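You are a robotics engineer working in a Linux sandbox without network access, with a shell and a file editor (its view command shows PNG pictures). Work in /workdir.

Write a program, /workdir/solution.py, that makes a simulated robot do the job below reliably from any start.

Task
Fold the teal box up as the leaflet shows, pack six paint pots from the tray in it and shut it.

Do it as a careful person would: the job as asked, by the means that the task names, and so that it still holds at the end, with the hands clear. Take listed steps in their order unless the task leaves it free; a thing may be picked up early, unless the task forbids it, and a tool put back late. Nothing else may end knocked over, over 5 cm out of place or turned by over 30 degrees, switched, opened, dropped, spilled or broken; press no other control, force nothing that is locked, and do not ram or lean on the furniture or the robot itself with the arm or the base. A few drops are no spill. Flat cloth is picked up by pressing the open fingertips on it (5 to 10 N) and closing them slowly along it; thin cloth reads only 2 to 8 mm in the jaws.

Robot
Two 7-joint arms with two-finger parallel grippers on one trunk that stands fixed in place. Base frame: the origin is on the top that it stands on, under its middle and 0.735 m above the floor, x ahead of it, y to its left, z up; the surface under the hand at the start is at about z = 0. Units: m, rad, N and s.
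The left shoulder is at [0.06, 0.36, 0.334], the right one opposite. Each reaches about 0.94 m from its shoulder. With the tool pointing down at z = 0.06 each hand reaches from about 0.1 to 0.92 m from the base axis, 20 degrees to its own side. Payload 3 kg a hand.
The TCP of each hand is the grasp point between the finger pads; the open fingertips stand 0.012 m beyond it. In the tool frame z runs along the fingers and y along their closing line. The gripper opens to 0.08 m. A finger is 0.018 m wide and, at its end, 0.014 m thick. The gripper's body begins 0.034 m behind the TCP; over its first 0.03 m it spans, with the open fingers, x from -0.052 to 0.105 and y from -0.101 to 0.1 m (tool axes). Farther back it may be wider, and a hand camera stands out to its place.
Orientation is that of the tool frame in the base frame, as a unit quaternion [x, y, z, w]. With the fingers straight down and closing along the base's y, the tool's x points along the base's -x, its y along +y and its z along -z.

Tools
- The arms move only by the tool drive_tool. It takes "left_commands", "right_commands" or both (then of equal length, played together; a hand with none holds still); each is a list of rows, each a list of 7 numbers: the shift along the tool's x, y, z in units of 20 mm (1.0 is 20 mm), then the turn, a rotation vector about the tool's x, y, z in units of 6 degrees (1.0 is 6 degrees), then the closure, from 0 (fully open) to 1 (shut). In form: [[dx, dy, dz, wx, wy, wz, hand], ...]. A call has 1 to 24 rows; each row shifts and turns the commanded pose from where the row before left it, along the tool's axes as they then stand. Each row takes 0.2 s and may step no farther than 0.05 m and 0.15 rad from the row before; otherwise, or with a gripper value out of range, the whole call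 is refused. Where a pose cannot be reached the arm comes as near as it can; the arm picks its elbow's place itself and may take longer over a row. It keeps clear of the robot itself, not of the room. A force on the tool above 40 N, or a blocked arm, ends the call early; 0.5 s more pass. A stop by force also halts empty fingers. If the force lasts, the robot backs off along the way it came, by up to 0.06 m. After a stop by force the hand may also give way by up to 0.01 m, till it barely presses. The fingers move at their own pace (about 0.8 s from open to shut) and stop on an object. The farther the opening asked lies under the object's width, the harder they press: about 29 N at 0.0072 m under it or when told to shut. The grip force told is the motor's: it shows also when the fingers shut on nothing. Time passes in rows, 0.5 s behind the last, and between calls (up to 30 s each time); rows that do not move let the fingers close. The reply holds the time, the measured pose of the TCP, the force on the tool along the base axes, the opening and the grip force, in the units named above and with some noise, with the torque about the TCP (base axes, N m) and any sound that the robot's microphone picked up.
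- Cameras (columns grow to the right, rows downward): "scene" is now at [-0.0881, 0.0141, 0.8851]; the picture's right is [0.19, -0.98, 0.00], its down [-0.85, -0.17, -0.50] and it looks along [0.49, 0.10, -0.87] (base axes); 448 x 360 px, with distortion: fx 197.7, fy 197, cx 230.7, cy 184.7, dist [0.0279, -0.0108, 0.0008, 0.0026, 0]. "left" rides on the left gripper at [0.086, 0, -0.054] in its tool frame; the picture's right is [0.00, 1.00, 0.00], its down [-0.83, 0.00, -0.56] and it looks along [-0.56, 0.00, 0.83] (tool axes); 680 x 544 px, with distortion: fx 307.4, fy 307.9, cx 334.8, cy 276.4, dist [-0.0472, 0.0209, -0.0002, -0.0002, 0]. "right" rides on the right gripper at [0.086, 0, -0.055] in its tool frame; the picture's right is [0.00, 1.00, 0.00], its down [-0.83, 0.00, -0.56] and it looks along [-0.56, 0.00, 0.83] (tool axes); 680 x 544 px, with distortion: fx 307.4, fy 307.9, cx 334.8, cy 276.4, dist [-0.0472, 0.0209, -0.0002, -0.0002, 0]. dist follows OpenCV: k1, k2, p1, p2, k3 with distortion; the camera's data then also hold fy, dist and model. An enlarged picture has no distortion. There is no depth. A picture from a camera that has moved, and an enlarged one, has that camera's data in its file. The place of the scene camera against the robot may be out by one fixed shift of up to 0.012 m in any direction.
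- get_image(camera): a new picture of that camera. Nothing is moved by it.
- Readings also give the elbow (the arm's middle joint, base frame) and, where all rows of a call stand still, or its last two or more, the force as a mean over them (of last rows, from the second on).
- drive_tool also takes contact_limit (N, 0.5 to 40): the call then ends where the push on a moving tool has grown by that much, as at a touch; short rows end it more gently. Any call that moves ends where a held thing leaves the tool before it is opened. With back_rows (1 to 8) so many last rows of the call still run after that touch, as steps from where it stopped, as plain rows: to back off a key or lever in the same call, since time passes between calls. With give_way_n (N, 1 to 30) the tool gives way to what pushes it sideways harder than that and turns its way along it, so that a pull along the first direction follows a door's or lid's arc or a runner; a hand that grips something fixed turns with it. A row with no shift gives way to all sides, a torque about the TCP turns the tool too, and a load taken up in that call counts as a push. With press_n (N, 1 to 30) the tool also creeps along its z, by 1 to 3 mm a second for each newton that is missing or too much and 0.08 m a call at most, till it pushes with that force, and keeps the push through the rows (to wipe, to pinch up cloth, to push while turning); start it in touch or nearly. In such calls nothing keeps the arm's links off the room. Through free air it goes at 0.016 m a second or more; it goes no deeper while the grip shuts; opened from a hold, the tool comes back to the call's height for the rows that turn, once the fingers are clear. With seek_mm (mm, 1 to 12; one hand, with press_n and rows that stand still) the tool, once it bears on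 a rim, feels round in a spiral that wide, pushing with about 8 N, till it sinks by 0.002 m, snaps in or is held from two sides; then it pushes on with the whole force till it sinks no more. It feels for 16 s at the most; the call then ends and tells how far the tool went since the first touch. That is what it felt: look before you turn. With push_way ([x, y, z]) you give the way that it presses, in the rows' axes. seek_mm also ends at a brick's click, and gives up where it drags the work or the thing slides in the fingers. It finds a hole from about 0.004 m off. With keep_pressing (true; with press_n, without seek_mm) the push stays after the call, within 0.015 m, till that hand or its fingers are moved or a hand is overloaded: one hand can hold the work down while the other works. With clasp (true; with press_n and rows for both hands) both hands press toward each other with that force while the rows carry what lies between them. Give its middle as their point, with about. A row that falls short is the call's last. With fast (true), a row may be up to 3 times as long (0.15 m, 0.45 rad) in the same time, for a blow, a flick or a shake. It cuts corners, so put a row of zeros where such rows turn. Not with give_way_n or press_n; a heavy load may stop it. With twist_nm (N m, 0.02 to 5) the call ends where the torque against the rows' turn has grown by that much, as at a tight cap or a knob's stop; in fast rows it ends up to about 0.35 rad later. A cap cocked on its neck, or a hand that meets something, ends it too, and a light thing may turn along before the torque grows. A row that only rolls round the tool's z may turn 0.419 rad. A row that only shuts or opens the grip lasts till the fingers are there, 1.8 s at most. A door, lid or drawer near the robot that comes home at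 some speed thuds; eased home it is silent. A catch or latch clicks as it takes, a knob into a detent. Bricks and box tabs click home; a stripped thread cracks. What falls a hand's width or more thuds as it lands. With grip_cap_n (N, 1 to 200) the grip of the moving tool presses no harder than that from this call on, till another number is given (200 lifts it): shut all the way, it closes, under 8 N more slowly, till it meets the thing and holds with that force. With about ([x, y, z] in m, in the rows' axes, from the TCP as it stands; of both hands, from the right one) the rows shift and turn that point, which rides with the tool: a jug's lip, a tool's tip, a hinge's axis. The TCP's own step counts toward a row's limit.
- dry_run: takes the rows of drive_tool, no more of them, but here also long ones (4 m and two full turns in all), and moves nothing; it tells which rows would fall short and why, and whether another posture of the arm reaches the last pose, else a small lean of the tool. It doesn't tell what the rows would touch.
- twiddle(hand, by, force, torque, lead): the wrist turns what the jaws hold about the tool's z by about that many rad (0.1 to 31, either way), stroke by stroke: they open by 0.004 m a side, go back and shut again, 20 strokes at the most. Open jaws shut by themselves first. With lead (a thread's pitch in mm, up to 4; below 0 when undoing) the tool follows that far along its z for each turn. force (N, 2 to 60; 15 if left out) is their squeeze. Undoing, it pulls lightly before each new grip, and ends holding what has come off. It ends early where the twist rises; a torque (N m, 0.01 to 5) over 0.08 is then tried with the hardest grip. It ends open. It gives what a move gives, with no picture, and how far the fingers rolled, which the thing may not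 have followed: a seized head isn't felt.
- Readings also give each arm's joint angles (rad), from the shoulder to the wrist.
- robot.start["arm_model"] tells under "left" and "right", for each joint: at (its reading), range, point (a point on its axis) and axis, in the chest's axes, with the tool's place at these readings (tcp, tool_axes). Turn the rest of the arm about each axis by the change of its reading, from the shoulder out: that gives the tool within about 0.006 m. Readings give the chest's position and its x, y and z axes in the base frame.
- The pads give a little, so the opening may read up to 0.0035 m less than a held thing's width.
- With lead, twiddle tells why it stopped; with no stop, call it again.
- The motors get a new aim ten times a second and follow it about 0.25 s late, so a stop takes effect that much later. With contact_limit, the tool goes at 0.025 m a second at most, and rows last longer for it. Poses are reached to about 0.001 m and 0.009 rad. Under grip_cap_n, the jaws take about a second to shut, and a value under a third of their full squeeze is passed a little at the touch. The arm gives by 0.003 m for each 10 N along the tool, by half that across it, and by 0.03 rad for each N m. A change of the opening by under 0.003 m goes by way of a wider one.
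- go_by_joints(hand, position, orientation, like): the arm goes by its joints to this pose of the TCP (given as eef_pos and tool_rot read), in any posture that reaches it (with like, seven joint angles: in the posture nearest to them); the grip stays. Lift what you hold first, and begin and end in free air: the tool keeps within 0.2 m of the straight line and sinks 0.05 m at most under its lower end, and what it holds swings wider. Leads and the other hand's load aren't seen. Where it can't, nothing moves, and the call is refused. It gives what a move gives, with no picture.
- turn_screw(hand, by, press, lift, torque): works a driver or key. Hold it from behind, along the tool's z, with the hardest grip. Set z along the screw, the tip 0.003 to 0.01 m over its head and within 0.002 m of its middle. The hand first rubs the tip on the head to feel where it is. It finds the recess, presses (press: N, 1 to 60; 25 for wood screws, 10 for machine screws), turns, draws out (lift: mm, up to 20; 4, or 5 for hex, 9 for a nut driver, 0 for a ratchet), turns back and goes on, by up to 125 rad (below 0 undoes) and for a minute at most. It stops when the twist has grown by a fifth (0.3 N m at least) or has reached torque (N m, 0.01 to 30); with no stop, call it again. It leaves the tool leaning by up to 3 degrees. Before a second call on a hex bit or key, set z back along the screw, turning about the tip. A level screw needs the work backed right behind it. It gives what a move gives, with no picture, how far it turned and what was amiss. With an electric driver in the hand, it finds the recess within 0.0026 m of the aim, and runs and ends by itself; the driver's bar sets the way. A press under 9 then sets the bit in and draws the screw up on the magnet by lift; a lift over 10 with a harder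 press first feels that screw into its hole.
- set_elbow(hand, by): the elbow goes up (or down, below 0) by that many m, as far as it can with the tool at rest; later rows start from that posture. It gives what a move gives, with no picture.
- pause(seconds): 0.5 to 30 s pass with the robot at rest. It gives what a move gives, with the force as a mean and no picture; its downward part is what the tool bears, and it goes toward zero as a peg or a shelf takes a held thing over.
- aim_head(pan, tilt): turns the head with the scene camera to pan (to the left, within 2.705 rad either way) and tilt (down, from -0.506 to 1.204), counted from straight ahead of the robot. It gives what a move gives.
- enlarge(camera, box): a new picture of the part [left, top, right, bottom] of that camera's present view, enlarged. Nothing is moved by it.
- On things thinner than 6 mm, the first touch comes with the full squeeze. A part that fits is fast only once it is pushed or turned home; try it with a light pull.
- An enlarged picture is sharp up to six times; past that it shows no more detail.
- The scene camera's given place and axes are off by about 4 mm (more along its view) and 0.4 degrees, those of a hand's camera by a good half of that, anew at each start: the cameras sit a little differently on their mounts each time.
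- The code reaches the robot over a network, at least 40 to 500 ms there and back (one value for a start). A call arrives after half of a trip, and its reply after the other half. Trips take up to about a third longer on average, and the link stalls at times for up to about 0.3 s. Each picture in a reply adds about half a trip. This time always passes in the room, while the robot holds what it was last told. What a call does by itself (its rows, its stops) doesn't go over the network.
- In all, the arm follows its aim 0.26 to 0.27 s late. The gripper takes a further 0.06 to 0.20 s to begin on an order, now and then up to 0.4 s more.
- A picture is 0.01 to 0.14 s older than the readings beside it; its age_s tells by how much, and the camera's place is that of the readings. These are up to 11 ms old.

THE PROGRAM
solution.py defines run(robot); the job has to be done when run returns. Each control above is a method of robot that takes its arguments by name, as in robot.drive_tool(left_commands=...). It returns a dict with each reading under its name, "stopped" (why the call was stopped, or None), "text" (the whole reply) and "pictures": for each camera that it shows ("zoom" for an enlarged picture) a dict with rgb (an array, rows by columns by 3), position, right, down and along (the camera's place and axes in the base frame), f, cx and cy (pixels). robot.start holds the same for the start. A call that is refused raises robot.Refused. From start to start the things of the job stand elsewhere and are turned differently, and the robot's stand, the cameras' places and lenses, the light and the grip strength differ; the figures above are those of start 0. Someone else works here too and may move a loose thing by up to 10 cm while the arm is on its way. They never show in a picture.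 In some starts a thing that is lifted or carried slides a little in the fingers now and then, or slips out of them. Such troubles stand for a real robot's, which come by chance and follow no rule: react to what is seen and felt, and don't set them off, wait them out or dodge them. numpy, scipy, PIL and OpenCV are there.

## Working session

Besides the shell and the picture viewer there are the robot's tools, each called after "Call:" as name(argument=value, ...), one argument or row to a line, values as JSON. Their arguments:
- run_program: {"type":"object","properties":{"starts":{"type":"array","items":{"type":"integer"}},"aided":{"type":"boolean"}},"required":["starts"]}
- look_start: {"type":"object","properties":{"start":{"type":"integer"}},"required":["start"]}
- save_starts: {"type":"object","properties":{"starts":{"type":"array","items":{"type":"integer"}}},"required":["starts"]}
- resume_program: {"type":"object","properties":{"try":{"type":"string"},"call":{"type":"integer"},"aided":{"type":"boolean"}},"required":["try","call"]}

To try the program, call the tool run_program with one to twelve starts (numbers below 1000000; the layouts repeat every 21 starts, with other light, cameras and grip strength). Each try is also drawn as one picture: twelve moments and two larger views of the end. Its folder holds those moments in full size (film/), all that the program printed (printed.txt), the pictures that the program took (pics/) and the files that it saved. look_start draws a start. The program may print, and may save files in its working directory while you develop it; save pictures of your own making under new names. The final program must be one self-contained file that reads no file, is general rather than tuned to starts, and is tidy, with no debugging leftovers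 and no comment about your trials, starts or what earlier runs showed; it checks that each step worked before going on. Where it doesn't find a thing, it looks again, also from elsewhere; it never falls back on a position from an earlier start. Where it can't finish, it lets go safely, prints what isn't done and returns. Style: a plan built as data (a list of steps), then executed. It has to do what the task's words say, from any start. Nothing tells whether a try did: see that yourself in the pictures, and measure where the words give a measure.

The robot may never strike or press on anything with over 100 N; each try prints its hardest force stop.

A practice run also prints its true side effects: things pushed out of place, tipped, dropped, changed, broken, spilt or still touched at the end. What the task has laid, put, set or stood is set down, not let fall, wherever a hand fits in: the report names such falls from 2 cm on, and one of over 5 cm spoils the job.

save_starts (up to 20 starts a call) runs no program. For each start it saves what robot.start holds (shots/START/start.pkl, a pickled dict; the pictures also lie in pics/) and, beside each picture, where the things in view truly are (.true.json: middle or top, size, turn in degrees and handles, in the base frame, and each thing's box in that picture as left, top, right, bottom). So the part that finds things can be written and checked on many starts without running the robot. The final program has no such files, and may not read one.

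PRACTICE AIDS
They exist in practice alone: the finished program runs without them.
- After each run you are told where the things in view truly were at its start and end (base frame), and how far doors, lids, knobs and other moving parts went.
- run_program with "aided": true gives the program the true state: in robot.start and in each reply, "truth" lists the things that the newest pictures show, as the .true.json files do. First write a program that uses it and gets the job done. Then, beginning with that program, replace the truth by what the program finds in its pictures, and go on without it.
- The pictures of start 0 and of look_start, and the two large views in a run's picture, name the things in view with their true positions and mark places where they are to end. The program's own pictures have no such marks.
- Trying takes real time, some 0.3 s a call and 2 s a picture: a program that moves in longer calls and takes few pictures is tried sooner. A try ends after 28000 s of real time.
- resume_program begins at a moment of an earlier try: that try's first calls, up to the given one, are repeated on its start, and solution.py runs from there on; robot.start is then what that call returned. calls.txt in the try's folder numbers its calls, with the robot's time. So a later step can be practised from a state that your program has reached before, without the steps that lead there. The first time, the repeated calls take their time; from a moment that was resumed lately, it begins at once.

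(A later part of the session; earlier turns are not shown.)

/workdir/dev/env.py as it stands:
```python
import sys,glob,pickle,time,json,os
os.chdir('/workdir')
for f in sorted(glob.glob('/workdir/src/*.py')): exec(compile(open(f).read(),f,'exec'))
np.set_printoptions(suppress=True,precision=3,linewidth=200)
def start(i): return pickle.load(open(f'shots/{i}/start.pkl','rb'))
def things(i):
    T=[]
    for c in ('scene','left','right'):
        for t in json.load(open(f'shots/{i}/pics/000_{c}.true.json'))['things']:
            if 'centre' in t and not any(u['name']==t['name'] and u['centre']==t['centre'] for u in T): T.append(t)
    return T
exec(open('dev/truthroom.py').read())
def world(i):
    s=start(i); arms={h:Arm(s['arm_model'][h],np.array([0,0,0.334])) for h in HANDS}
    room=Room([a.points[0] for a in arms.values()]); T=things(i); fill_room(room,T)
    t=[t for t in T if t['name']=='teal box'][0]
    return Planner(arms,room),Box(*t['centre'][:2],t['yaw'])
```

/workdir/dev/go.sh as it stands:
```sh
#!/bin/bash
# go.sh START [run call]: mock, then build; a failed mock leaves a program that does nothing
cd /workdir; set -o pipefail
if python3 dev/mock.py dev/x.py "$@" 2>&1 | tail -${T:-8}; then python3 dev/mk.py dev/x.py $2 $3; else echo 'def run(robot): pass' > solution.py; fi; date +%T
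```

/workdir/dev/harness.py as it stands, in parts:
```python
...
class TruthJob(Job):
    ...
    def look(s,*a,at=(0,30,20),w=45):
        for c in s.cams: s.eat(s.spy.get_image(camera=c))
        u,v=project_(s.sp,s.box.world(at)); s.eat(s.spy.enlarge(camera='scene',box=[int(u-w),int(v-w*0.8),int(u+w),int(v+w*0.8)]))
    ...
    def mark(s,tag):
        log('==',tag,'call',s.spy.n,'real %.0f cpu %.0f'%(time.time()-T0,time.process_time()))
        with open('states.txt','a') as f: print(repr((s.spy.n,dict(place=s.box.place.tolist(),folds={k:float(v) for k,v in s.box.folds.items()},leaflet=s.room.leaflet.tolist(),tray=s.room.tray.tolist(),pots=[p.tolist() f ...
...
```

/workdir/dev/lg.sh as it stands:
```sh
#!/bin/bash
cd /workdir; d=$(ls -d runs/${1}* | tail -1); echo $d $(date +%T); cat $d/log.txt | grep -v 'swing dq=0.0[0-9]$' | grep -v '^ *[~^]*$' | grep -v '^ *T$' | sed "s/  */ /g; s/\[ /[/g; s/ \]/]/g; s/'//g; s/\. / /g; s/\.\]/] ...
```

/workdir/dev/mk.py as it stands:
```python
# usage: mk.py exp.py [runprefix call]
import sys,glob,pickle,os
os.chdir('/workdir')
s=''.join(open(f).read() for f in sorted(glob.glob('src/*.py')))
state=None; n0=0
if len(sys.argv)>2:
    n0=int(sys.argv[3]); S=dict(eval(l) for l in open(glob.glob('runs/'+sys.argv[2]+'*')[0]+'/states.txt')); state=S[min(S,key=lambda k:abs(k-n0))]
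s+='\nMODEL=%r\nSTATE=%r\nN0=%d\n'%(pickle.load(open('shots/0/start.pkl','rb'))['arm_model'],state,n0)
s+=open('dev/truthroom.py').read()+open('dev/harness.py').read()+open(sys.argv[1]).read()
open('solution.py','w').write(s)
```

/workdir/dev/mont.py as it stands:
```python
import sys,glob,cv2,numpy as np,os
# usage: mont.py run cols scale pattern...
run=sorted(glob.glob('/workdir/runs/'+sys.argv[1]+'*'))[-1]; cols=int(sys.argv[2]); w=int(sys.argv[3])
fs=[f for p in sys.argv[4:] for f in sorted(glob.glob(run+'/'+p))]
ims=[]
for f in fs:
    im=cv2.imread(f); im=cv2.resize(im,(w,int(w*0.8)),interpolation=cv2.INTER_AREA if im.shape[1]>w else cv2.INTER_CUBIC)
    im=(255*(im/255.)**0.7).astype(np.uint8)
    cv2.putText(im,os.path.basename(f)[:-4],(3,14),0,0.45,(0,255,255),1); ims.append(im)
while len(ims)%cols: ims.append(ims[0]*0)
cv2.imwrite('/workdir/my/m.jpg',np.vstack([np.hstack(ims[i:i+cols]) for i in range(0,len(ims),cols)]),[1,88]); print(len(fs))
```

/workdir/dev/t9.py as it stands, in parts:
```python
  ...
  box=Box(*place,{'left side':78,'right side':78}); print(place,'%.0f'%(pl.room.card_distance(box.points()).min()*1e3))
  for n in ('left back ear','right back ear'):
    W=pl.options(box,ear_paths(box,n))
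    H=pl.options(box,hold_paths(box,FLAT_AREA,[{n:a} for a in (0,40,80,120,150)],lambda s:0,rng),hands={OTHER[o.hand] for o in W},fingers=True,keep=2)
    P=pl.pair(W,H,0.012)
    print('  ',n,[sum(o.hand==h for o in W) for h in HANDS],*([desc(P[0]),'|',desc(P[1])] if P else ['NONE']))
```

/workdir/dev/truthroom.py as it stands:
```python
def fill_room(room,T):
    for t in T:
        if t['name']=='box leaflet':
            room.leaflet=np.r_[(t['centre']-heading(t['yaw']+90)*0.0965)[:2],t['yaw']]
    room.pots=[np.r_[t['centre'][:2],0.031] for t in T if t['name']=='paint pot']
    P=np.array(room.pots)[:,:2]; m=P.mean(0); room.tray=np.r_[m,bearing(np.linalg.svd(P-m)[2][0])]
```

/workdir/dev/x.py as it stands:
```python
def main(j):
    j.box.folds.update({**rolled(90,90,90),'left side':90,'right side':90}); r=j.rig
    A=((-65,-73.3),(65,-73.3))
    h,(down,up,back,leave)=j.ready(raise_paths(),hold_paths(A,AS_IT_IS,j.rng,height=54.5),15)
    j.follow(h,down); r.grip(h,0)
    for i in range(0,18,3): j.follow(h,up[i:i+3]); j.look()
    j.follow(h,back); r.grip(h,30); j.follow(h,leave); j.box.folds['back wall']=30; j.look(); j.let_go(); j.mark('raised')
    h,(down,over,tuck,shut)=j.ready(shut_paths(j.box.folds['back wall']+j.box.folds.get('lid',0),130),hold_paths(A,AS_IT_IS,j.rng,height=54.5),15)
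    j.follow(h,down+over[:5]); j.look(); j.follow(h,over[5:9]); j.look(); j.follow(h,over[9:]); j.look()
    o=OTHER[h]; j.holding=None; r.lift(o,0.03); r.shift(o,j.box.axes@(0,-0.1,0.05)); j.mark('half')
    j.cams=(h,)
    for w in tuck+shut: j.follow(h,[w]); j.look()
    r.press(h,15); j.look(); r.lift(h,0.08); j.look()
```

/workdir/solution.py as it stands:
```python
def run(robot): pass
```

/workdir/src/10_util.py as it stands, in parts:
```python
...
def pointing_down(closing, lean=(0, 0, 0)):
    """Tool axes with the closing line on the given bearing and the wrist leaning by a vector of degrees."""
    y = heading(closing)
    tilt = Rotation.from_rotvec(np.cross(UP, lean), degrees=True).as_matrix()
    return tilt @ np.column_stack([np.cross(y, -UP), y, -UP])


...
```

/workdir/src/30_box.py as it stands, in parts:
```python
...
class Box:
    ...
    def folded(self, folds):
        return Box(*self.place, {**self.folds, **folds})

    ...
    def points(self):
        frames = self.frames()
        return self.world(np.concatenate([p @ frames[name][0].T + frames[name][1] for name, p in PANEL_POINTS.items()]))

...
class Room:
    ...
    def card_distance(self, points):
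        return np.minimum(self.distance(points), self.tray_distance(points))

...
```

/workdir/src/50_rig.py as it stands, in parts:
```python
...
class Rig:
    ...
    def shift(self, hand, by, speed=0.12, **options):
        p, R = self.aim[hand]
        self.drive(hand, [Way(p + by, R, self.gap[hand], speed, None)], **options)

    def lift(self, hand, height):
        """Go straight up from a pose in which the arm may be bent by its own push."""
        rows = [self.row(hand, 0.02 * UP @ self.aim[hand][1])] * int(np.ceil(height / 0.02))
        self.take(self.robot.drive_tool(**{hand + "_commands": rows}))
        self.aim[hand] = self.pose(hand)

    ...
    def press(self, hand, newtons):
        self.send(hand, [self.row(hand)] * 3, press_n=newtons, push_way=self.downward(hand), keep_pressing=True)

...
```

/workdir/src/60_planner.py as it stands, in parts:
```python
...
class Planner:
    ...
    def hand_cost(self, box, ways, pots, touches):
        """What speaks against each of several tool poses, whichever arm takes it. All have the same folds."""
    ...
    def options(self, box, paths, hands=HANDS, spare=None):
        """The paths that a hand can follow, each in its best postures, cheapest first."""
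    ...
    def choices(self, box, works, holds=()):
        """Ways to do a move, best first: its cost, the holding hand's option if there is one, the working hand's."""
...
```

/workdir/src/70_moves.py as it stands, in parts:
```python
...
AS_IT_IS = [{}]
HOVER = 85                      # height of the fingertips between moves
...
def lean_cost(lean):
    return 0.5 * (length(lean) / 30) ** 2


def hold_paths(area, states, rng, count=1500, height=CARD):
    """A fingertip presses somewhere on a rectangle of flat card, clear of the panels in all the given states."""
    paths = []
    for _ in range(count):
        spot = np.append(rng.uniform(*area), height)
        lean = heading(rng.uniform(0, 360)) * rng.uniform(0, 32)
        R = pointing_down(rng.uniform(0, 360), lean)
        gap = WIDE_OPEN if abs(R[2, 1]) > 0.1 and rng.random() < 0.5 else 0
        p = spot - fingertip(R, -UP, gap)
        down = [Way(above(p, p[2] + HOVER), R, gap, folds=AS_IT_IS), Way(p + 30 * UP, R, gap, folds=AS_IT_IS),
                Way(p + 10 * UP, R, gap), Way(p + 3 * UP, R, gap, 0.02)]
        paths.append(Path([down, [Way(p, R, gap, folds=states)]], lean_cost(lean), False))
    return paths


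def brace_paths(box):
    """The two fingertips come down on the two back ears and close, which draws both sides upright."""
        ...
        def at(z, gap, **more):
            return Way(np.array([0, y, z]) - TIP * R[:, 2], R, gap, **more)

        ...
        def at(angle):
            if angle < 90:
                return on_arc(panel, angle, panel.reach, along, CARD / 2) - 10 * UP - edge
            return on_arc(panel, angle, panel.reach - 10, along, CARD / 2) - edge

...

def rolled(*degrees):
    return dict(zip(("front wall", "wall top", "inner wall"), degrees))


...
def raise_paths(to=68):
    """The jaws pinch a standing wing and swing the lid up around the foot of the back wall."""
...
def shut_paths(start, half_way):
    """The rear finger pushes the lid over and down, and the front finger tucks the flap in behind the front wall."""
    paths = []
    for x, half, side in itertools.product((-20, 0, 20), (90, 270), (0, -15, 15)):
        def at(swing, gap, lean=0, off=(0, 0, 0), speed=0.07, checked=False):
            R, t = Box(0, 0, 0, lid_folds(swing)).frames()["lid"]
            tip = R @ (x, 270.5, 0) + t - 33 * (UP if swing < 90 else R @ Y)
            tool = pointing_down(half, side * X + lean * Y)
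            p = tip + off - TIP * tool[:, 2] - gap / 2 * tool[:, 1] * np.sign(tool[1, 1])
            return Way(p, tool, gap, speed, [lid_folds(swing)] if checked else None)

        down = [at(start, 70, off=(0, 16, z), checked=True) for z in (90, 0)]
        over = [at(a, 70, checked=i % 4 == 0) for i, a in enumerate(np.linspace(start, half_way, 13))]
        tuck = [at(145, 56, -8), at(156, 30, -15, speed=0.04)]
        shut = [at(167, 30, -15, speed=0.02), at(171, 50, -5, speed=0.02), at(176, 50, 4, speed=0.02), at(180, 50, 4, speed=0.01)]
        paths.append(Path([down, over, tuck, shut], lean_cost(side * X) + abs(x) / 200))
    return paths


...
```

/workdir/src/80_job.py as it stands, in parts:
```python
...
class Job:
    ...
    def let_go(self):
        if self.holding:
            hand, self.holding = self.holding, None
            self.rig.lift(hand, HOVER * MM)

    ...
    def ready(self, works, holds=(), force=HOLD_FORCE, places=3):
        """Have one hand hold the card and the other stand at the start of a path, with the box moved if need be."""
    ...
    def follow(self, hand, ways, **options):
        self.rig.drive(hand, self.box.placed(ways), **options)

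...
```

```bash
cd /workdir; python3 dev/mock.py dev/x.py 11 049 345 2>&1 | head -3; cat > dev/t12.py <<'E'
exec(open('/workdir/dev/env.py').read())
pl,box=world(11); rng=np.random.default_rng(0)
F={**rolled(90,90,90),'left side':90,'right side':90,'left front ear':90,'right front ear':90,'left back ear':75,'right back ear':75,'left lid wing':90,'right lid wing':90,'lid flap':90}
A=((-65,-73.3),(65,-73.3)); H=hold_paths(A,AS_IT_IS,rng,500,height=54.5)
J=[({},raise_paths(),()),({},H,()),({},raise_paths(),H),({'back wall':30},shut_paths(30,130),()),({'back wall':30},shut_paths(30,130),H),({'back wall':30},shut_paths(30,100),H)]
for place in eval(sys.argv[1]):
    b=Box(*place,F); t=time.time()
    print(place,'room %.3f'%pl.room.card_distance(b.points()).min(),[ '%.1f%s'%(c[0],c[-1].hand[0]) if len(c)>1 else '-' for pre,w,h in J for c in [next(pl.choices(b.folded(pre),w,h),[0])]],'%.0fs'%(time.time()-t),flush=True)
E
python3 dev/t12.py "[(0.226,0.099,-42),(0.356,0.202,-2),(0.38,0.05,0),(0.3,0.13,-20),(0.2,0.08,-55)]"
```

```text
 r c1.78 p[-32. -77.] cam43 lean[-28.  11.] gap0  l c0.22 p[ 80. 218.] cam90 lean[-0. 29.] gap0 NO ROUTE
 r c2.45 p[-37. -64.] cam-149 lean[  3. -22.] gap0  l c0.17 p[ 80. 218.] cam90 lean[-0. 29.] gap0 
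== raised t=37 calls 22 cpu 12 [  0.226   0.099 -42.   ]
(0.226, 0.099, -42) room 0.024 ['0.2l', '1.0l', '2.4l', '-', '-', '-'] 1s
(0.356, 0.202, -2) room 0.095 ['0.2l', '1.0r', '1.4l', '-', '-', '-'] 1s
(0.38, 0.05, 0) room 0.042 ['0.1l', '1.0l', '1.2l', '-', '-', '-'] 1s
(0.3, 0.13, -20) room 0.097 ['0.2l', '1.0r', '1.7l', '-', '-', '-'] 1s
(0.2, 0.08, -55) room 0.029 ['0.3l', '1.0r', '3.0l', '-', '-', '-'] 1s
```

```bash
cd /workdir; python3 - <<'E'
s=open('src/70_moves.py').read()
s=s.replace("lean_cost(lean), False))\n    return paths\n\n\ndef brace","lean_cost(lean), height > CARD))\n    return paths\n\n\ndef brace")
s=s.replace("def at(swing, gap, lean=0, off","def at(swing, gap, off")
s=s.replace("- 33 * (UP if swing < 90 else R @ Y)\n            tool = pointing_down(half, side * X + lean * Y)","- np.interp(swing, (30, 80), (10, 33)) * (UP if swing < 90 else R @ Y)\n            tool = pointing_down(half, side * X + np.interp(swing, (30, 130, 156, 167, 176), (25, 15, -15, -15, 4)) * Y)")
s=s.replace("at(145, 56, -8), at(156, 30, -15, speed=0.04)","at(145, 56), at(156, 30, speed=0.04)").replace("at(167, 30, -15, speed=0.02), at(171, 50, -5, speed=0.02), at(176, 50, 4, speed=0.02), at(180, 50, 4, speed=0.01)","at(162, 30, speed=0.02), at(167, 30, speed=0.02), at(171, 40, speed=0.02), at(176, 56, speed=0.02), at(180, 56, speed=0.01)")
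open('src/70_moves.py','w').write(s)
E
python3 dev/t12.py "[(0.226,0.099,-42),(0.356,0.202,-2),(0.38,0.05,0),(0.3,0.13,-20),(0.2,0.08,-55)]"; T=12 dev/go.sh 11 049 345
```

```text
(0.226, 0.099, -42) room 0.024 ['0.2l', '0.0r', '1.6l', '0.5l', '1.8l', '1.2l'] 4s
(0.356, 0.202, -2) room 0.095 ['0.2l', '0.0r', '0.4l', '0.5l', '0.8l', '0.5l'] 3s
(0.38, 0.05, 0) room 0.042 ['0.1l', '0.0l', '0.4l', '0.3l', '0.7l', '0.5l'] 4s
(0.3, 0.13, -20) room 0.097 ['0.2l', '0.0r', '0.6l', '0.5l', '2.1l', '0.7l'] 4s
(0.2, 0.08, -55) room 0.029 ['0.3l', '0.0l', '1.9r', '0.0r', '2.1l', '1.5l'] 4s
 l c0.01 p[ 88. -18.] cam92 lean[-0. -0.] gap0 
 r c0.07 p[-105.  -56.] cam-105 lean[ 4. -8.] gap80  l c0.23 p[ 80. 198.] cam90 lean[-0. 29.] gap0 
== raised t=46 calls 27 cpu 18 [  0.324   0.147 -14.693]
 r c0.00 p[  6. -72.] cam1 lean[-0. -0.] gap0 
 r c0.10 p[-57. -63.] cam-126 lean[ -6. -12.] gap0  l c0.50 p[ 25. 219.] cam177 lean[14. 24.] gap70 
== half t=86 calls 46 cpu 46 [ 0.386  0.143 -2.652]
20:35:48
```

```bash
cd /workdir; sed -i "s/^    A=((-65/    j.carry(np.array((0.37,0.12,-2))); j.mark('carried')\n    A=((-65/" dev/x.py; T=12 dev/go.sh 11 049 345
```

```text
 r c0.03 p[-78.  34.] cam-87 lean[-0. -0.] gap0 
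== carried t=17 calls 10 cpu 0 [ 0.37  0.12 -2.  ]
 r c0.09 p[-105.  -56.] cam-105 lean[ 4. -8.] gap80  l c0.19 p[ 80. 218.] cam90 lean[-0. 29.] gap0 
== raised t=48 calls 29 cpu 3 [ 0.37  0.12 -2.  ]
 r c0.11 p[-64. -60.] cam26 lean[ -8. -10.] gap0  l c0.52 p[ 25. 219.] cam-3 lean[14. 24.] gap70 
== half t=74 calls 41 cpu 6 [ 0.37  0.12 -2.  ]
20:35:59
```

Call:
resume_program(
  try="049_start11",
  call=345,
  aided=true,
)

```text
start 11: the program ran to its end; ended at 766 s after 77 calls; force stops 0; side effects: none; picture: runs/050_start11/film.png
truly, at the start (base frame, m): teal box middle [0.196, 0.149, 0.002], turned -61.0 degrees; paint pot middle [0.165, -0.119, 0.018], turned -57.0 degrees; teal box inside top [0.197, 0.15, 0.003], turned -61.0 degrees; paint pot middle [0.257, -0.151, 0.018], turned -55.0 degrees; paint pot middle [0.101, -0.149, 0.018], turned -85.0 degrees; paint pot middle [0.13, -0.21, 0.018], turned -71.0 degrees; paint pot middle [0.193, -0.181, 0.018], turned -83.0 degrees; paint pot middle [0.228, -0.09, 0.018], turned -69.0 degrees; folded blue t-shirt middle [0.326, -0.467, 0.031], turned -89.0 degrees; folded green t-shirt middle [0.328, -0.463, 0.01], turned -91.0 degrees; box leaflet middle [0.641, 0.166, 0.133], turned -101.0 degrees; teal box right lid wing middle [0.421, 0.161, 0.002], turned to 0.0 degrees (shut 90.0, open 0.0); teal box right back ear middle [0.338, 0.103, 0.002], turned to 0.0 degrees (shut 90.0, open 0.0)
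truly, at the end (base frame, m): teal box middle [0.373, 0.115, 0.002], turned -1.0 degrees; paint pot middle [0.165, -0.119, 0.018], turned -57.0 degrees; teal box inside top [0.373, 0.117, 0.003], turned -1.0 degrees; paint pot middle [0.257, -0.151, 0.018], turned -55.0 degrees; paint pot middle [0.101, -0.149, 0.018], turned -85.0 degrees; paint pot middle [0.13, -0.21, 0.018], turned -71.0 degrees; paint pot middle [0.193, -0.181, 0.018], turned -83.0 degrees; paint pot middle [0.228, -0.09, 0.018], turned -69.0 degrees; teal box wall top middle [0.371, 0.042, 0.053], turned to 86.7 degrees (shut 90.0, open 0.0); teal box inner wall middle [0.371, 0.046, 0.028], turned to 92.5 degrees (shut 90.0, open 0.0); teal box front wall middle [0.371, 0.038, 0.027], turned to 89.4 degrees (shut 90.0, open 0.0); teal box right front ear middle [0.426, 0.041, 0.028], turned to 89.6 degrees (shut 90.0, open 0.0); teal box left front ear middle [0.316, 0.043, 0.028], turned to 89.6 degrees (shut 90.0, open 0.0); teal box right side middle [0.457, 0.113, 0.028], turned to 89.1 degrees (shut 90.0, open 0.0); teal box left side middle [0.288, 0.117, 0.028], turned to 89.1 degrees (shut 90.0, open 0.0); teal box right back ear middle [0.432, 0.195, 0.028], turned to 74.8 degrees (shut 90.0, open 0.0)
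truly, parts that move: teal box right lid wing turns from 90 (shut) to 0 (open) degrees: 0 at the start, 0 to 167.2 on the way, 89.9 at the end; teal box right back ear turns from 90 (shut) to 0 (open) degrees: 0 at the start, 0 to 76.4 on the way, 74.8 at the end; teal box wall top turns from 90 (shut) to 0 (open) degrees: 87.1 at the start, 86.7 to 87.1 on the way, 86.7 at the end; teal box inner wall turns from 90 (shut) to 0 (open) degrees: 92.1 at the start, 92.1 to 92.5 on the way, 92.5 at the end; teal box front wall turns from 90 (shut) to 0 (open) degrees: 89.4 at the start, 89.4 to 90.6 on the way, 89.4 at the end; teal box right front ear turns from 90 (shut) to 0 (open) degrees: 89.6 at the start, 89.6 to 89.6 on the way, 89.6 at the end; teal box left front ear turns from 90 (shut) to 0 (open) degrees: 89.6 at the start, 89.6 to 90.2 on the way, 89.6 at the end; teal box left back ear turns from 90 (shut) to 0 (open) degrees: 74.8 at the start, 74.7 to 74.9 on the way, 74.7 at the end
```

```bash
cd /workdir; dev/lg.sh
```

```text
runs/050_start11 20:42:24
 opt r c0.03 p[-78 34] cam-87 lean[-0 -0] gap0
348 t674 r [-84.3 29.6 97.1] F [0.3 0.1 0.2] M o56.1 h0
349 t675 r [-84.8 29.8 40.7] F [-0.6 -0.8 0.6] M o56.1 h-0
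350 t676 r [-85.2 29.6 41.1] F [0 -0 0.1] M o2.5 h-0
351 t680 r [9.9 81.3 41.1] F [-0.6 0.2 1.2] M o2.5 h1
352 t681 r [9.5 80.5 40] F [-0.2 0 1.3] M o39.4 h-0
353 t683 r [10.3 81 97.5] F [0.4 -0 -0.9] M o39.4 h1
 T @[0.371 0.119 -2] LS=90 LBE=75 LFE=90 WT=87 IW=92 FW=89 RBE=75
== carried call 354 real 219 cpu 1
 opt r c0.09 p[-105 -56] cam-105 lean[4 -8] gap80
 opt l c0.19 p[80 218] cam90 lean[-0 29] gap0
358 t693 r [-105 -55.6 158.4] F [-0.2 -0 -0.1] M o79.4 h-0
359 t694 l [79.9 258.9 90.4] F [-0.1 -0.2 -0.2] M o40.0 h-0
360 t697 r [-105.6 -56.7 76.3] F [-0.2 0.1 0.6] M o79.4 h-0
361 t698 r [-105.3 -55.4 70.7] F [-3 -0.8 10.8] M o78.9 h-0
362 t700 l [79.5 219.9 33.5] F [0.3 -0.6 -0.4] M o40.0 h15
363 t701 l [79.4 220 33.7] F [-0.4 -0.1 0.2] M o2.7 h15
364 t703 l [79.5 211.6 61.5] F [0.3 0.4 -1] M o2.7 h16
 T @[0.371 0.119 -2] tilt1 RLW=90 LID=3 FLAP=90
366 t704 l [79.4 198.2 86.7] F [2 4.4 -0.4] M o2.7 h14
 T @[0.371 0.119 -2] tilt2 LID=9
368 t706 l [80 181.6 108.5] F [2.7 7.6 -0.5] M o2.5 h16
 T @[0.372 0.119 -2] tilt5 LID=18
370 t707 l [79.9 158.4 126.7] F [3.5 6.5 -0.4] M o2.7 h14
 T @[0.372 0.119 -2] tilt6 LID=30
372 t709 l [79.8 131.8 140.7] F [4 6.6 -1.6] M o2.7 h15
 T @[0.372 0.119 -3] tilt8 LID=43 RBE=76
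374 t710 l [80.2 104.3 148.8] F [4.1 6.2 -0.6] M o2.7 h14
 T @[0.374 0.119 -4] tilt10 LID=56
376 t713 l [80.6 180.4 106.6] F [-2.5 -4.7 -0.2] M o2.7 h15
377 t714 l [80.7 180.5 107] F [0 0.2 0.4] M o29.8 h16
378 t716 l [79.7 184.5 175.9] F [-0.8 0.7 -1] M o29.8 h16
 T @[0.376 0.123 -4] tilt6 LID=21
380 t718 r [-105.1 -63.2 165.3] F [0.4 0.9 -0.3] M o79.6 h0
== raised call 380 real 276 cpu 4
 opt r c0.11 p[-64 -60] cam26 lean[-8 -10] gap0
 opt l c0.29 p[25 179] cam-3 lean[14 22] gap70
384 t733 r [-64.6 -59.8 154.1] F [0.1 0.1 -0.3] M o0.2 h0
385 t734 l [25.4 194.7 240.3] F [-0.1 -0.1 0.2] M o69.5 h0
386 t737 r [-65.2 -59.8 72.2] F [-0.1 0.3 -0.4] M o0.2 h1
387 t738 r [-64.8 -59.9 60.4] F [-0.1 0 1.9] M o0.2 h0
388 t742 l [22.9 108.1 175.9] F [-0.5 0.3 -0.6] M o69.5 h4
 T @[0.373 0.117 -2] RFE=90 RBE=75
390 t745 l [24 37.3 180] F [0.6 -0.3 -0.1] M o69.5 h3
 T @[0.373 0.116 -2] RS=89
392 t747 l [24.2 -15.3 157.5] F [0.6 0.6 -0.1] M o69.5 h2
 T @[0.373 0.116 -2]
394 t748 r [-64.8 -50.6 85.5] F [-1 0.7 0.7] M o0.2 h-0
395 t750 r [-65.9 -150.9 134.5] F [0.5 0.2 -0.6] M o0.2 h0
== half call 395 real 317 cpu 7
396 t751 l [23.9 -35.9 127.5] F [2.9 3 2] M o55.7 h-1
 T @[0.373 0.115 -1]
 T @[0.373 0.115 -1]
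399 t753 l [22.4 -36.5 105.8] F [2.1 1.3 0.1] M o29.7 h0
 T @[0.373 0.115 -1]
 T @[0.373 0.115 -1]
402 t755 l [22.1 -42 95.8] F [-1 -0.6 -0.2] M o29.7 h-0
 T @[0.373 0.115 -1]
 T @[0.373 0.115 -1]
405 t757 l [22.8 -44.8 87.2] F [-0.1 -0.1 -1.2] M o29.7 h-0
 T @[0.373 0.115 -1]
 T @[0.373 0.115 -1]
408 t758 l [22.3 -51.9 81.1] F [0.6 -1.2 0.4] M o39.5 h0
 T @[0.373 0.115 -1]
 T @[0.373 0.115 -1]
411 t760 l [22.1 -59.4 75] F [0.7 0.3 -0.5] M o55.5 h-0
 T @[0.373 0.115 -1]
 T @[0.373 0.115 -1]
414 t762 l [22.9 -60.4 67.2] F [0.4 0.3 0.4] M o55.5 h-1
 T @[0.373 0.115 -1]
 T @[0.373 0.115 -1]
417 t764 l [22.6 -59.5 52.9] F [0.3 0 -0.2] M o55.5 h0
 T @[0.373 0.115 -1]
 T @[0.373 0.115 -1]
420 t766 l [24.4 -61.1 124.7] F [2.5 0 -0.5] M o55.5 h1
 T @[0.373 0.115 -1]
 T @[0.373 0.115 -1]
```

```bash
cd /workdir; python3 dev/mont.py 050 3 400 'film/0[4-9]*.png'
```

```text
6
```

View /workdir/my/m.jpg

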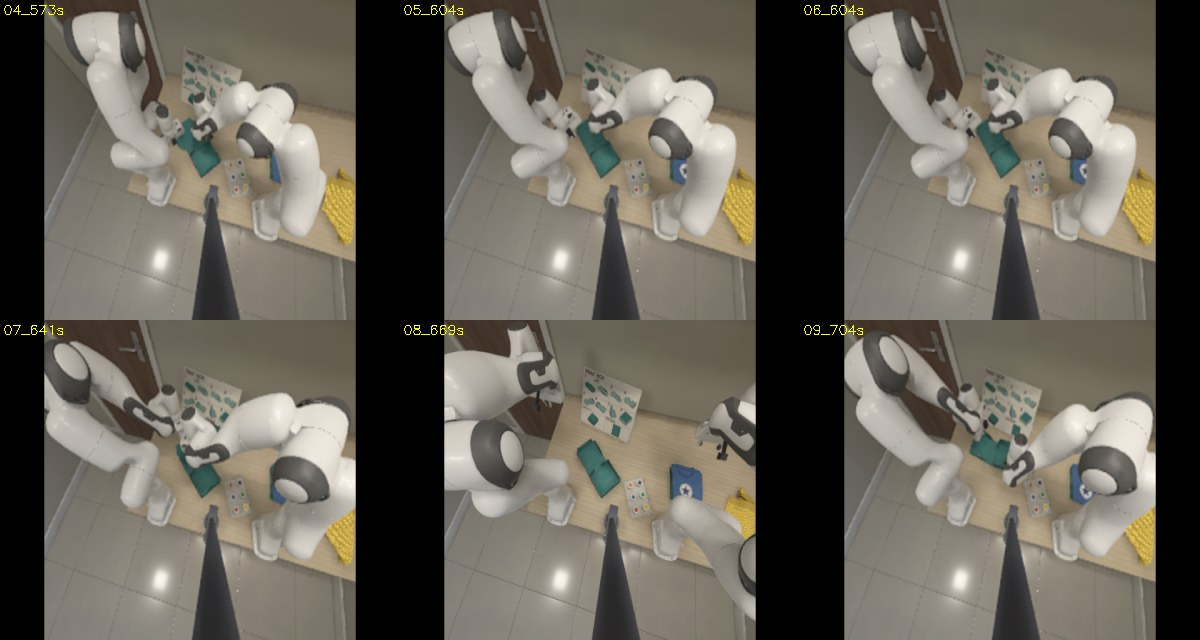

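```bash
cd /workdir
python3 - <<'E'
s=open('src/70_moves.py').read()
s=s.replace('''def rolled(''','''def clamp_paths(name):
    """The open jaws straddle a side and clamp its back ear flat against it, so that the ear stays in for good."""
    paths = []
    for half, lean in itertools.product((0, 180), (0, -15, 15, -28, 28)):
        R = pointing_down(half, lean * Y)

        def at(y, gap, z=30, **more):
            return Way(np.array([PANELS[name].hinge[0], y, z]) - TIP * R[:, 2], R, gap, **more)

        down = [at(110, 78, z, folds=AS_IT_IS) for z in (HOVER, 30)]
        fold = [at(y, gap, speed=0.05) for y, gap in ((58, 78), (52, 66), (47, 54), (43, 42), (40, 30), (38, 20), (38, 11))]
        fold[-1] = fold[-1]._replace(folds=[{name: 170}])
        paths.append(Path([down, fold, fold[-2::-1] + [at(88, 78), at(88, 78, HOVER, folds=AS_IT_IS)]], lean_cost(lean * Y)))
    return paths


def rolled(''')
open('src/70_moves.py','w').write(s)
s=open('dev/x.py').read()
s=s.replace("    A=((-65","""    for n in ('left back ear','right back ear'):
        h,(down,fold,leave)=j.ready(clamp_paths(n),hold_paths(BASE_AREA,AS_IT_IS,j.rng),15)
        j.follow(h,down+fold,rest=3); j.look(); j.follow(h,leave); j.box.folds[n]=92; j.look()
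    j.let_go(); j.mark('clamped')
    A=((-65""").replace("j.look(); j.let_go(); j.mark('raised')","j.let_go(); j.cams=HANDS; j.look(); j.cams=(); j.mark('raised')").replace("range(0,18,3): j.follow(h,up[i:i+3])","range(0,18,9): j.follow(h,up[i:i+9])")
open('dev/x.py','w').write(s)
E
T=12 dev/go.sh 11 049 345
```

```text
 r c0.03 p[-78.  34.] cam-87 lean[-0. -0.] gap0 
== carried t=17 calls 10 cpu 0 [ 0.37  0.12 -2.  ]
 r c0.62 p[ 60. -46.] cam80 lean[-9. -4.] gap80  l c0.36 p[-84.  61.] cam90 lean[-0. 15.] gap78 
 r c0.52 p[-76. -52.] cam-71 lean[15. -1.] gap80  l c0.37 p[84. 61.] cam90 lean[-0. 15.] gap78 
== clamped t=62 calls 27 cpu 3 [ 0.37  0.12 -2.  ]
 r c0.10 p[-44. -79.] cam49 lean[-8. -8.] gap0  l c0.19 p[ 80. 218.] cam90 lean[-0. 29.] gap0 
== raised t=89 calls 42 cpu 6 [ 0.37  0.12 -2.  ]
 r c0.10 p[-57. -61.] cam-178 lean[ -6. -10.] gap0  l c0.52 p[ 25. 219.] cam-3 lean[14. 24.] gap70 
== half t=116 calls 53 cpu 8 [ 0.37  0.12 -2.  ]
20:43:03
```

Call:
resume_program(
  try="049_start11",
  call=345,
  aided=true,
)

```text
start 11: the program ran to its end; ended at 815 s after 93 calls; force stops 0; side effects: none; picture: runs/051_start11/film.png
truly, at the start (base frame, m): teal box middle [0.196, 0.149, 0.002], turned -61.0 degrees; paint pot middle [0.165, -0.119, 0.018], turned -57.0 degrees; teal box inside top [0.197, 0.15, 0.003], turned -61.0 degrees; paint pot middle [0.257, -0.151, 0.018], turned -55.0 degrees; paint pot middle [0.101, -0.149, 0.018], turned -85.0 degrees; paint pot middle [0.13, -0.21, 0.018], turned -71.0 degrees; paint pot middle [0.193, -0.181, 0.018], turned -83.0 degrees; paint pot middle [0.228, -0.09, 0.018], turned -69.0 degrees; folded blue t-shirt middle [0.326, -0.467, 0.031], turned -89.0 degrees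; folded green t-shirt middle [0.328, -0.463, 0.01], turned -91.0 degrees; box leaflet middle [0.641, 0.166, 0.133], turned -101.0 degrees; teal box right lid wing middle [0.421, 0.161, 0.002], turned to 0.0 degrees (shut 90.0, open 0.0); teal box right back ear middle [0.338, 0.103, 0.002], turned to 0.0 degrees (shut 90.0, open 0.0)
truly, at the end (base frame, m): teal box middle [0.371, 0.121, 0.002], turned -2.0 degrees; paint pot middle [0.165, -0.119, 0.018], turned -57.0 degrees; teal box inside top [0.371, 0.123, 0.003], turned -2.0 degrees; paint pot middle [0.257, -0.151, 0.018], turned -55.0 degrees; paint pot middle [0.101, -0.149, 0.018], turned -85.0 degrees; paint pot middle [0.13, -0.21, 0.018], turned -71.0 degrees; paint pot middle [0.193, -0.181, 0.018], turned -83.0 degrees; paint pot middle [0.228, -0.09, 0.018], turned -69.0 degrees; teal box wall top middle [0.368, 0.048, 0.053], turned to 86.3 degrees (shut 90.0, open 0.0); teal box inner wall middle [0.368, 0.052, 0.028], turned to 92.9 degrees (shut 90.0, open 0.0); teal box front wall middle [0.368, 0.045, 0.027], turned to 89.4 degrees (shut 90.0, open 0.0); teal box right front ear middle [0.423, 0.046, 0.028], turned to 89.6 degrees (shut 90.0, open 0.0); teal box left front ear middle [0.313, 0.05, 0.028], turned to 89.6 degrees (shut 90.0, open 0.0); teal box right side middle [0.455, 0.118, 0.027], turned to 89.1 degrees (shut 90.0, open 0.0); teal box left side middle [0.286, 0.125, 0.027], turned to 89.1 degrees (shut 90.0, open 0.0); teal box right back ear middle [0.429, 0.191, 0.027], turned to 93.8 degrees (shut 90.0, open 0.0)
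truly, parts that move: teal box right lid wing turns from 90 (shut) to 0 (open) degrees: 0 at the start, 0 to 90.4 on the way, 89.8 at the end; teal box right back ear turns from 90 (shut) to 0 (open) degrees: 0 at the start, 0 to 172 on the way, 93.8 at the end; teal box lid flap turns from 90 (shut) to 0 (open) degrees: 89.9 at the start, 89.8 to 125.8 on the way, 125.8 at the end; teal box left lid wing turns from 90 (shut) to 0 (open) degrees: 86.4 at the start, 86.3 to 86.4 on the way, 86.3 at the end; teal box lid turns from 90 (shut) to 0 (open) degrees: 0 at the start, -0.6 to 4.3 on the way, 3.5 at the end; teal box left back ear turns from 90 (shut) to 0 (open) degrees: 74.7 at the start, 74.7 to 172 on the way, 95 at the end; teal box back wall turns from 90 (shut) to 0 (open) degrees: -0.1 at the start, -0.1 to 64.7 on the way, 21.7 at the end; teal box left side turns from 90 (shut) to 0 (open) degrees: 89.5 at the start, 88.9 to 90 on the way, 89.1 at the end
```

```bash
cd /workdir; dev/lg.sh | grep -v 'T @\[[^]]*\]$' | tail -n +9
```

```text
 T @[0.37 0.119 -2] LS=90 LBE=75 WT=87 FW=89 RBE=75 RS=90 LLW=86
== carried call 354 real 16 cpu 1
 opt r c0.62 p[60 -46] cam80 lean[-9 -4] gap80
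 opt l c0.36 p[-84 61] cam90 lean[-0 15] gap78
357 t694 r [59.7 -45.8 108.4] F [-0.1 -0.2 0.1] M o79.5 h-0
358 t696 l [-83.9 113 97.2] F [0.3 0 0.1] M o77.9 h0
359 t698 r [59.9 -46.2 26.8] F [-0.8 -0.2 0] M o79.5 h0
360 t700 r [60.3 -45.5 21.1] F [-0.9 -2.3 9.7] M o79.2 h-0
361 t704 l [-83 41.6 42.3] F [2.5 0.7 -0.3] M o11.8 h15
 T @[0.37 0.119 -2] LBE=172 IW=92 LFE=90
363 t708 l [-84.6 90.8 97.2] F [-0.2 0.3 -0.3] M o77.9 h16
 T @[0.37 0.12 -2] LBE=95
365 t710 r [58.5 -47 113.9] F [0.2 0.7 0.5] M o79.4 h-1
 opt r c0.52 p[-76 -52] cam-71 lean[15 -1] gap80
 opt l c0.37 p[84 61] cam90 lean[-0 15] gap78
370 t723 r [-77.1 -51.6 31.5] F [0.8 -0.6 0.8] M o79.4 h0
371 t724 r [-76.8 -51.5 25.1] F [-1.9 -3 9.1] M o78.6 h-0
372 t729 l [83.4 40.9 42.7] F [-1.9 -0.1 -0] M o11.2 h15
 T @[0.371 0.12 -2] RBE=172 RLW=90
374 t732 l [84.6 91 97.1] F [-1.1 0.3 0.5] M o77.5 h15
 T @[0.371 0.12 -2] RBE=94
376 t734 r [-75.3 -51.2 120] F [-0.2 -0.5 0.7] M o79.4 h0
== clamped call 376 real 66 cpu 4
 opt r c0.10 p[-44 -79] cam49 lean[-8 -8] gap0
 opt l c0.19 p[80 218] cam90 lean[-0 29] gap0
380 t745 r [-43.6 -79.6 152.9] F [-0.1 -0 0.2] M o0.1 h0
381 t746 l [79.6 259.2 91] F [-0.2 0.1 0] M o39.7 h0
382 t749 r [-44.6 -80 69.8] F [0.1 -0.2 0.1] M o0.1 h-0
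383 t750 r [-44.6 -79 66.3] F [-0.3 -2.2 11.8] M o0.1 h-0
384 t752 l [80.1 219.6 32.8] F [0.3 -1.3 0.8] M o39.7 h15
385 t753 l [79.9 219.5 33] F [-0.2 -0.3 0] M o2.7 h15
386 t756 l [78.5 178.6 108.4] F [3.1 5.3 0.6] M o2.7 h14
 T @[0.371 0.12 -2] tilt1 LID=4 FLAP=90 BW=30
388 t758 l [79.3 101.6 148.7] F [0.7 2.8 -0.2] M o2.7 h15
 T @[0.371 0.12 -2] tilt1 LID=3 BW=65
390 t761 l [78.5 182.3 105.8] F [-0.4 -0.6 -0.6] M o2.7 h15
391 t762 l [79.4 182.6 105.6] F [-0.3 -0.4 -0] M o29.6 h15
392 t764 l [80 186.6 175.4] F [-0.3 0.4 -0.3] M o29.6 h14
393 t765 r [-46.2 -79.4 159.9] F [0.6 -0.2 0.5] M o0.1 h0
 T @[0.37 0.12 -2] LID=0
== raised call 396 real 105 cpu 6
 opt r c0.11 p[-72 -123] cam157 lean[-6 9] gap80
 opt l c0.54 p[25 219] cam-3 lean[14 24] gap70
397 t776 r swing dq=0.72
400 t782 r [-72 -122.6 158.5] F [0 0.1 0] M o80.1 h0
401 t783 l [25.1 234.5 202.3] F [-0 0.3 0.1] M o69.6 h-0
402 t786 r [-71.6 -123.2 76.8] F [-1.2 -0.8 0] M o80.1 h-0
403 t787 r [-71.5 -122.2 70.4] F [-1.9 -2.3 8.5] M o79.5 h-0
404 t791 l [23.8 147.2 166.2] F [-0.4 1 0.7] M o69.6 h15
 T @[0.371 0.121 -2] FLAP=126 LID=4
406 t794 l [24.1 56.3 180.4] F [0.2 0.7 0.6] M o69.6 h14
 T @[0.371 0.121 -2] RFE=90
408 t796 l [23.2 -16 157.3] F [0.1 -0.1 0.3] M o69.6 h13
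410 t797 r [-73 -122.1 104.4] F [0 -0.5 -1.1] M o79.9 h-0
411 t799 r [-72.5 -222.1 154.6] F [0.8 0 -0.7] M o79.9 h0
== half call 411 real 136 cpu 10
412 t800 l [22.5 -36.4 128] F [0.1 0.2 0.3] M o55.7 h0
415 t802 l [21.6 -37.5 106.1] F [-0.2 -0.6 0.5] M o29.6 h0
418 t804 l [21.5 -43.6 96.2] F [-0.1 1.2 -0.2] M o29.6 h1
421 t806 l [22.4 -46.7 86.8] F [0.4 0.5 0.7] M o29.6 h0
424 t807 l [22.3 -52.9 80.9] F [-0.1 -0.1 0.2] M o39.5 h-0
427 t809 l [22.1 -59.6 74.9] F [-0.2 -0.3 0.7] M o55.8 h0
430 t811 l [21.7 -60.8 68.1] F [0.4 0.3 -0.6] M o55.8 h0
433 t813 l [22.1 -60.3 54.2] F [0.1 -0 0] M o55.8 h0
436 t815 l [23.9 -59.5 125.7] F [0.5 1.4 -0.6] M o55.8 h0
```

```bash
cd /workdir; python3 - <<'E'
s=open('src/70_moves.py').read()
s=s.replace("np.interp(swing, (30, 80), (10, 33))","np.interp(swing, (25, 80), (12, 33))").replace("(30, 130, 156, 167, 176), (25, 15,","(30, 130, 156, 167, 176), (28, 15,")
open('src/70_moves.py','w').write(s)
E
cat > dev/x.py <<'E'
def main(j):
    j.box.folds.update({**rolled(90,90,90),'left side':90,'right side':90,'back wall':21,'lid':0}); r=j.rig
    A=((-65,-73.3),(65,-73.3))
    h,(down,over,tuck,shut)=j.ready(shut_paths(21,130),hold_paths(A,AS_IT_IS,j.rng,height=54.5),15)
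    j.cams=HANDS
    j.follow(h,down+over[:5]); j.look(); j.follow(h,over[5:9]); j.look(); j.follow(h,over[9:]); j.look()
    o=OTHER[h]; j.holding=None; r.lift(o,0.03); r.shift(o,j.box.axes@(0,-0.1,0.05)); j.mark('half')
    for w in tuck+shut: j.follow(h,[w]); j.look()
    r.press(h,15); j.look(); r.lift(h,0.08); j.look()
E
T=12 dev/go.sh 11 051 396
```

```text
 r c0.00 p[-30. -73.] cam-1 lean[-0. -0.] gap0 
 r c0.00 p[-81. -33.] cam-90 lean[-0. -0.] gap0 
Traceback (most recent call last):
  File "/workdir/dev/mock.py", line 50, in <module>
    main(j)
    ~~~~^^^
  File "<string>", line 4, in main
  File "/workdir/src/80_job.py", line 98, in ready
    raise Failed("out of the arms' reach")
Failed: out of the arms' reach
20:51:17
```

Call:
resume_program(
  try="051_start11",
  call=396,
  aided=true,
)

```text
start 11: the program ran to its end; ended at 766 s after 0 calls; force stops 0; side effects: none; picture: runs/052_start11/film.png
truly, at the start (base frame, m): teal box middle [0.196, 0.149, 0.002], turned -61.0 degrees; paint pot middle [0.165, -0.119, 0.018], turned -57.0 degrees; teal box inside top [0.197, 0.15, 0.003], turned -61.0 degrees; paint pot middle [0.257, -0.151, 0.018], turned -55.0 degrees; paint pot middle [0.101, -0.149, 0.018], turned -85.0 degrees; paint pot middle [0.13, -0.21, 0.018], turned -71.0 degrees; paint pot middle [0.193, -0.181, 0.018], turned -83.0 degrees; paint pot middle [0.228, -0.09, 0.018], turned -69.0 degrees; folded blue t-shirt middle [0.326, -0.467, 0.031], turned -89.0 degrees; folded green t-shirt middle [0.328, -0.463, 0.01], turned -91.0 degrees; box leaflet middle [0.641, 0.166, 0.133], turned -101.0 degrees; teal box right lid wing middle [0.421, 0.161, 0.002], turned to 0.0 degrees (shut 90.0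, open 0.0); teal box right back ear middle [0.338, 0.103, 0.002], turned to 0.0 degrees (shut 90.0, open 0.0)
truly, at the end (base frame, m): teal box middle [0.37, 0.12, 0.002], turned -2.0 degrees; paint pot middle [0.165, -0.119, 0.018], turned -57.0 degrees; teal box inside top [0.37, 0.122, 0.003], turned -2.0 degrees; paint pot middle [0.257, -0.151, 0.018], turned -55.0 degrees; paint pot middle [0.101, -0.149, 0.018], turned -85.0 degrees; paint pot middle [0.13, -0.21, 0.018], turned -71.0 degrees; paint pot middle [0.193, -0.181, 0.018], turned -83.0 degrees; paint pot middle [0.228, -0.09, 0.018], turned -69.0 degrees; teal box right lid wing middle [0.456, 0.305, 0.065], turned to 89.8 degrees (shut 90.0, open 0.0); teal box wall top middle [0.368, 0.047, 0.053], turned to 86.5 degrees (shut 90.0, open 0.0); teal box left front ear middle [0.313, 0.049, 0.028], turned to 89.6 degrees (shut 90.0, open 0.0); teal box lid flap middle [0.379, 0.37, 0.091], turned to 89.8 degrees (shut 90.0, open 0.0); teal box inner wall middle [0.368, 0.051, 0.028], turned to 92.7 degrees (shut 90.0, open 0.0); teal box front wall middle [0.368, 0.043, 0.027], turned to 89.4 degrees (shut 90.0, open 0.0); teal box lid middle [0.377, 0.311, 0.046], turned to -0.6 degrees (shut 90.0, open 0.0); teal box left side middle [0.286, 0.123, 0.027], turned to 89.1 degrees (shut 90.0, open 0.0)
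truly, parts that move: teal box right lid wing turns from 90 (shut) to 0 (open) degrees: 0 at the start, 0 to 90.4 on the way, 89.8 at the end; teal box right back ear turns from 90 (shut) to 0 (open) degrees: 0 at the start, 0 to 172 on the way, 93.8 at the end; teal box lid flap turns from 90 (shut) to 0 (open) degrees: 89.9 at the start, 89.8 to 89.9 on the way, 89.8 at the end; teal box left lid wing turns from 90 (shut) to 0 (open) degrees: 86.4 at the start, 86.3 to 86.4 on the way, 86.3 at the end; teal box lid turns from 90 (shut) to 0 (open) degrees: 0 at the start, -0.6 to 4.3 on the way, -0.6 at the end; teal box left back ear turns from 90 (shut) to 0 (open) degrees: 74.7 at the start, 74.7 to 172 on the way, 95 at the end; teal box back wall turns from 90 (shut) to 0 (open) degrees: -0.1 at the start, -0.1 to 64.7 on the way, 21.7 at the end; teal box left side turns from 90 (shut) to 0 (open) degrees: 89.5 at the start, 88.9 to 90 on the way, 89.1 at the end
```

```bash
cd /workdir; dev/lg.sh | grep -v 'T @\[[^]]*\]$' | sed 's/T @\[[^]]*\]//'; python3 dev/mont.py 052 4 380 'pics/*zoom.png'
```

```text
runs/052_start11 20:53:18
1cat: runs/052_start11/log.txt: No such file or directory
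```

View /workdir/my/m.jpg

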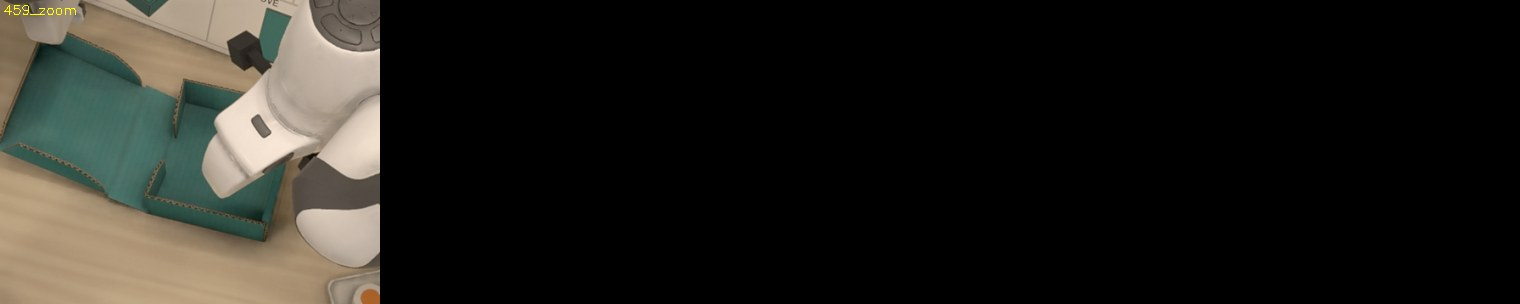

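```bash
cd /workdir; cat > dev/t13.py <<'E'
exec(open('/workdir/dev/env.py').read())
pl,box=world(11); rng=np.random.default_rng(0)
F={**rolled(90,90,90),'left side':90,'right side':90,'left front ear':90,'right front ear':90,'left back ear':94,'right back ear':94,'left lid wing':90,'right lid wing':90,'lid flap':90,'back wall':21}
b=Box(0.37,0.12,-2,F); P=shut_paths(21,130)
for w in [w for l in P[6].legs for w in l if w.folds]: print(w.p,w.folds,pl.hand_cost(b,[w],np.zeros((0,3)),True))
print(len(pl.options(b,P)))
E
python3 dev/t13.py
```

```text
[ -0.    249.059 174.921] [{'back wall': np.float64(21.0), 'lid': np.float64(0.0)}] [0.]
[ -0.    249.059  84.921] [{'back wall': np.float64(21.0), 'lid': np.float64(0.0)}] [0.]
[ -0.    233.059  84.921] [{'back wall': np.float64(21.0), 'lid': np.float64(0.0)}] [0.111]
[ -0.    163.868 158.964] [{'back wall': np.float64(45.71666666666667), 'lid': np.float64(11.616666666666667)}] [0.]
[ -0.     62.514 181.676] [{'back wall': np.float64(66.60833333333333), 'lid': np.float64(27.058333333333337)}] [0.]
[ -0.    -15.627 158.205] [{'back wall': np.float64(81.0), 'lid': np.float64(49.0)}] [0.]
23
```

```bash
cd /workdir; cat >> dev/t13.py <<'E'
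A=((-65,-73.3),(65,-73.3)); H=hold_paths(A,AS_IT_IS,rng,height=54.5)
print([(round(o.cost,1),o.hand[0]) for o in pl.options(b,P)])
for hw in (130,120,110): print([round(c[0],1) for c in pl.choices(b,shut_paths(21,hw),H)])
E
python3 dev/t13.py | tail -4; T=40 dev/go.sh 11 051 396 | head -8; tail -2 runs/051*/states.txt | cut -c1-600
```

```text
[(np.float64(0.6), 'l'), (np.float64(0.6), 'l'), (np.float64(0.6), 'l'), (np.float64(0.6), 'l'), (np.float64(0.8), 'l'), (np.float64(0.8), 'l'), (np.float64(1.0), 'l'), (np.float64(1.0), 'l'), (np.float64(1.0), 'l'), (np.float64(1.1), 'l'), (np.float64(1.2), 'l'), (np.float64(1.2), 'l'), (np.float64(1.2), 'l'), (np.float64(1.2), 'l'), (np.float64(1.2), 'l'), (np.float64(1.3), 'l'), (np.float64(1.3), 'l'), (np.float64(1.3), 'l'), (np.float64(1.3), 'l'), (np.float64(1.5), 'l'), (np.float64(1.5), 'l'), (np.float64(1.6), 'l'), (np.float64(1.6), 'l')]
[]
[np.float64(1.6)]
[np.float64(1.1)]
 r c0.00 p[-30. -73.] cam-1 lean[-0. -0.] gap0 
 r c0.00 p[-81. -33.] cam-90 lean[-0. -0.] gap0 
Traceback (most recent call last):
  File "/workdir/dev/mock.py", line 50, in <module>
    main(j)
    ~~~~^^^
  File "<string>", line 4, in main
  File "/workdir/src/80_job.py", line 98, in ready
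(396, {'place': [0.37, 0.12, -2.0], 'folds': {'right lid wing': 89.8, 'right back ear': 93.9, 'right side': 88.9, 'right front ear': 89.6, 'front wall': 89.4, 'back wall': 30.0, 'wall top': 86.5, 'inner wall': 92.7, 'lid flap': 89.8, 'lid': 0.0, 'left lid wing': 86.4, 'left side': 89.1, 'left front ear': 89.6, 'left back ear': 95.1}, 'leaflet': [0.5462729767973005, 0.1844130680538366, -101.0], 'tray': [0.17900000000000002, -0.15, 24.84721207038403], 'pots': [[0.165, -0.119, 0.031], [0.257, -0.151, 0.031], [0.101, -0.149, 0.031], [0.13, -0.21, 0.031], [0.193, -0.181, 0.031], [0.228, -0.09, 0.03
(411, {'place': [0.371, 0.121, -2.0], 'folds': {'right lid wing': 89.8, 'right back ear': 93.8, 'right side': 89.1, 'right front ear': 90.1, 'front wall': 90.5, 'back wall': 30.0, 'wall top': 86.4, 'inner wall': 92.7, 'lid flap': 125.8, 'lid': 3.5, 'left lid wing': 86.3, 'left side': 89.1, 'left front ear': 90.1, 'left back ear': 95.0}, 'leaflet': [0.5462729767973005, 0.1844130680538366, -101.0], 'tray': [0.17900000000000002, -0.15, 24.84721207038403], 'pots': [[0.165, -0.119, 0.031], [0.257, -0.151, 0.031], [0.101, -0.149, 0.031], [0.13, -0.21, 0.031], [0.193, -0.181, 0.031], [0.228, -0.09, 0
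```

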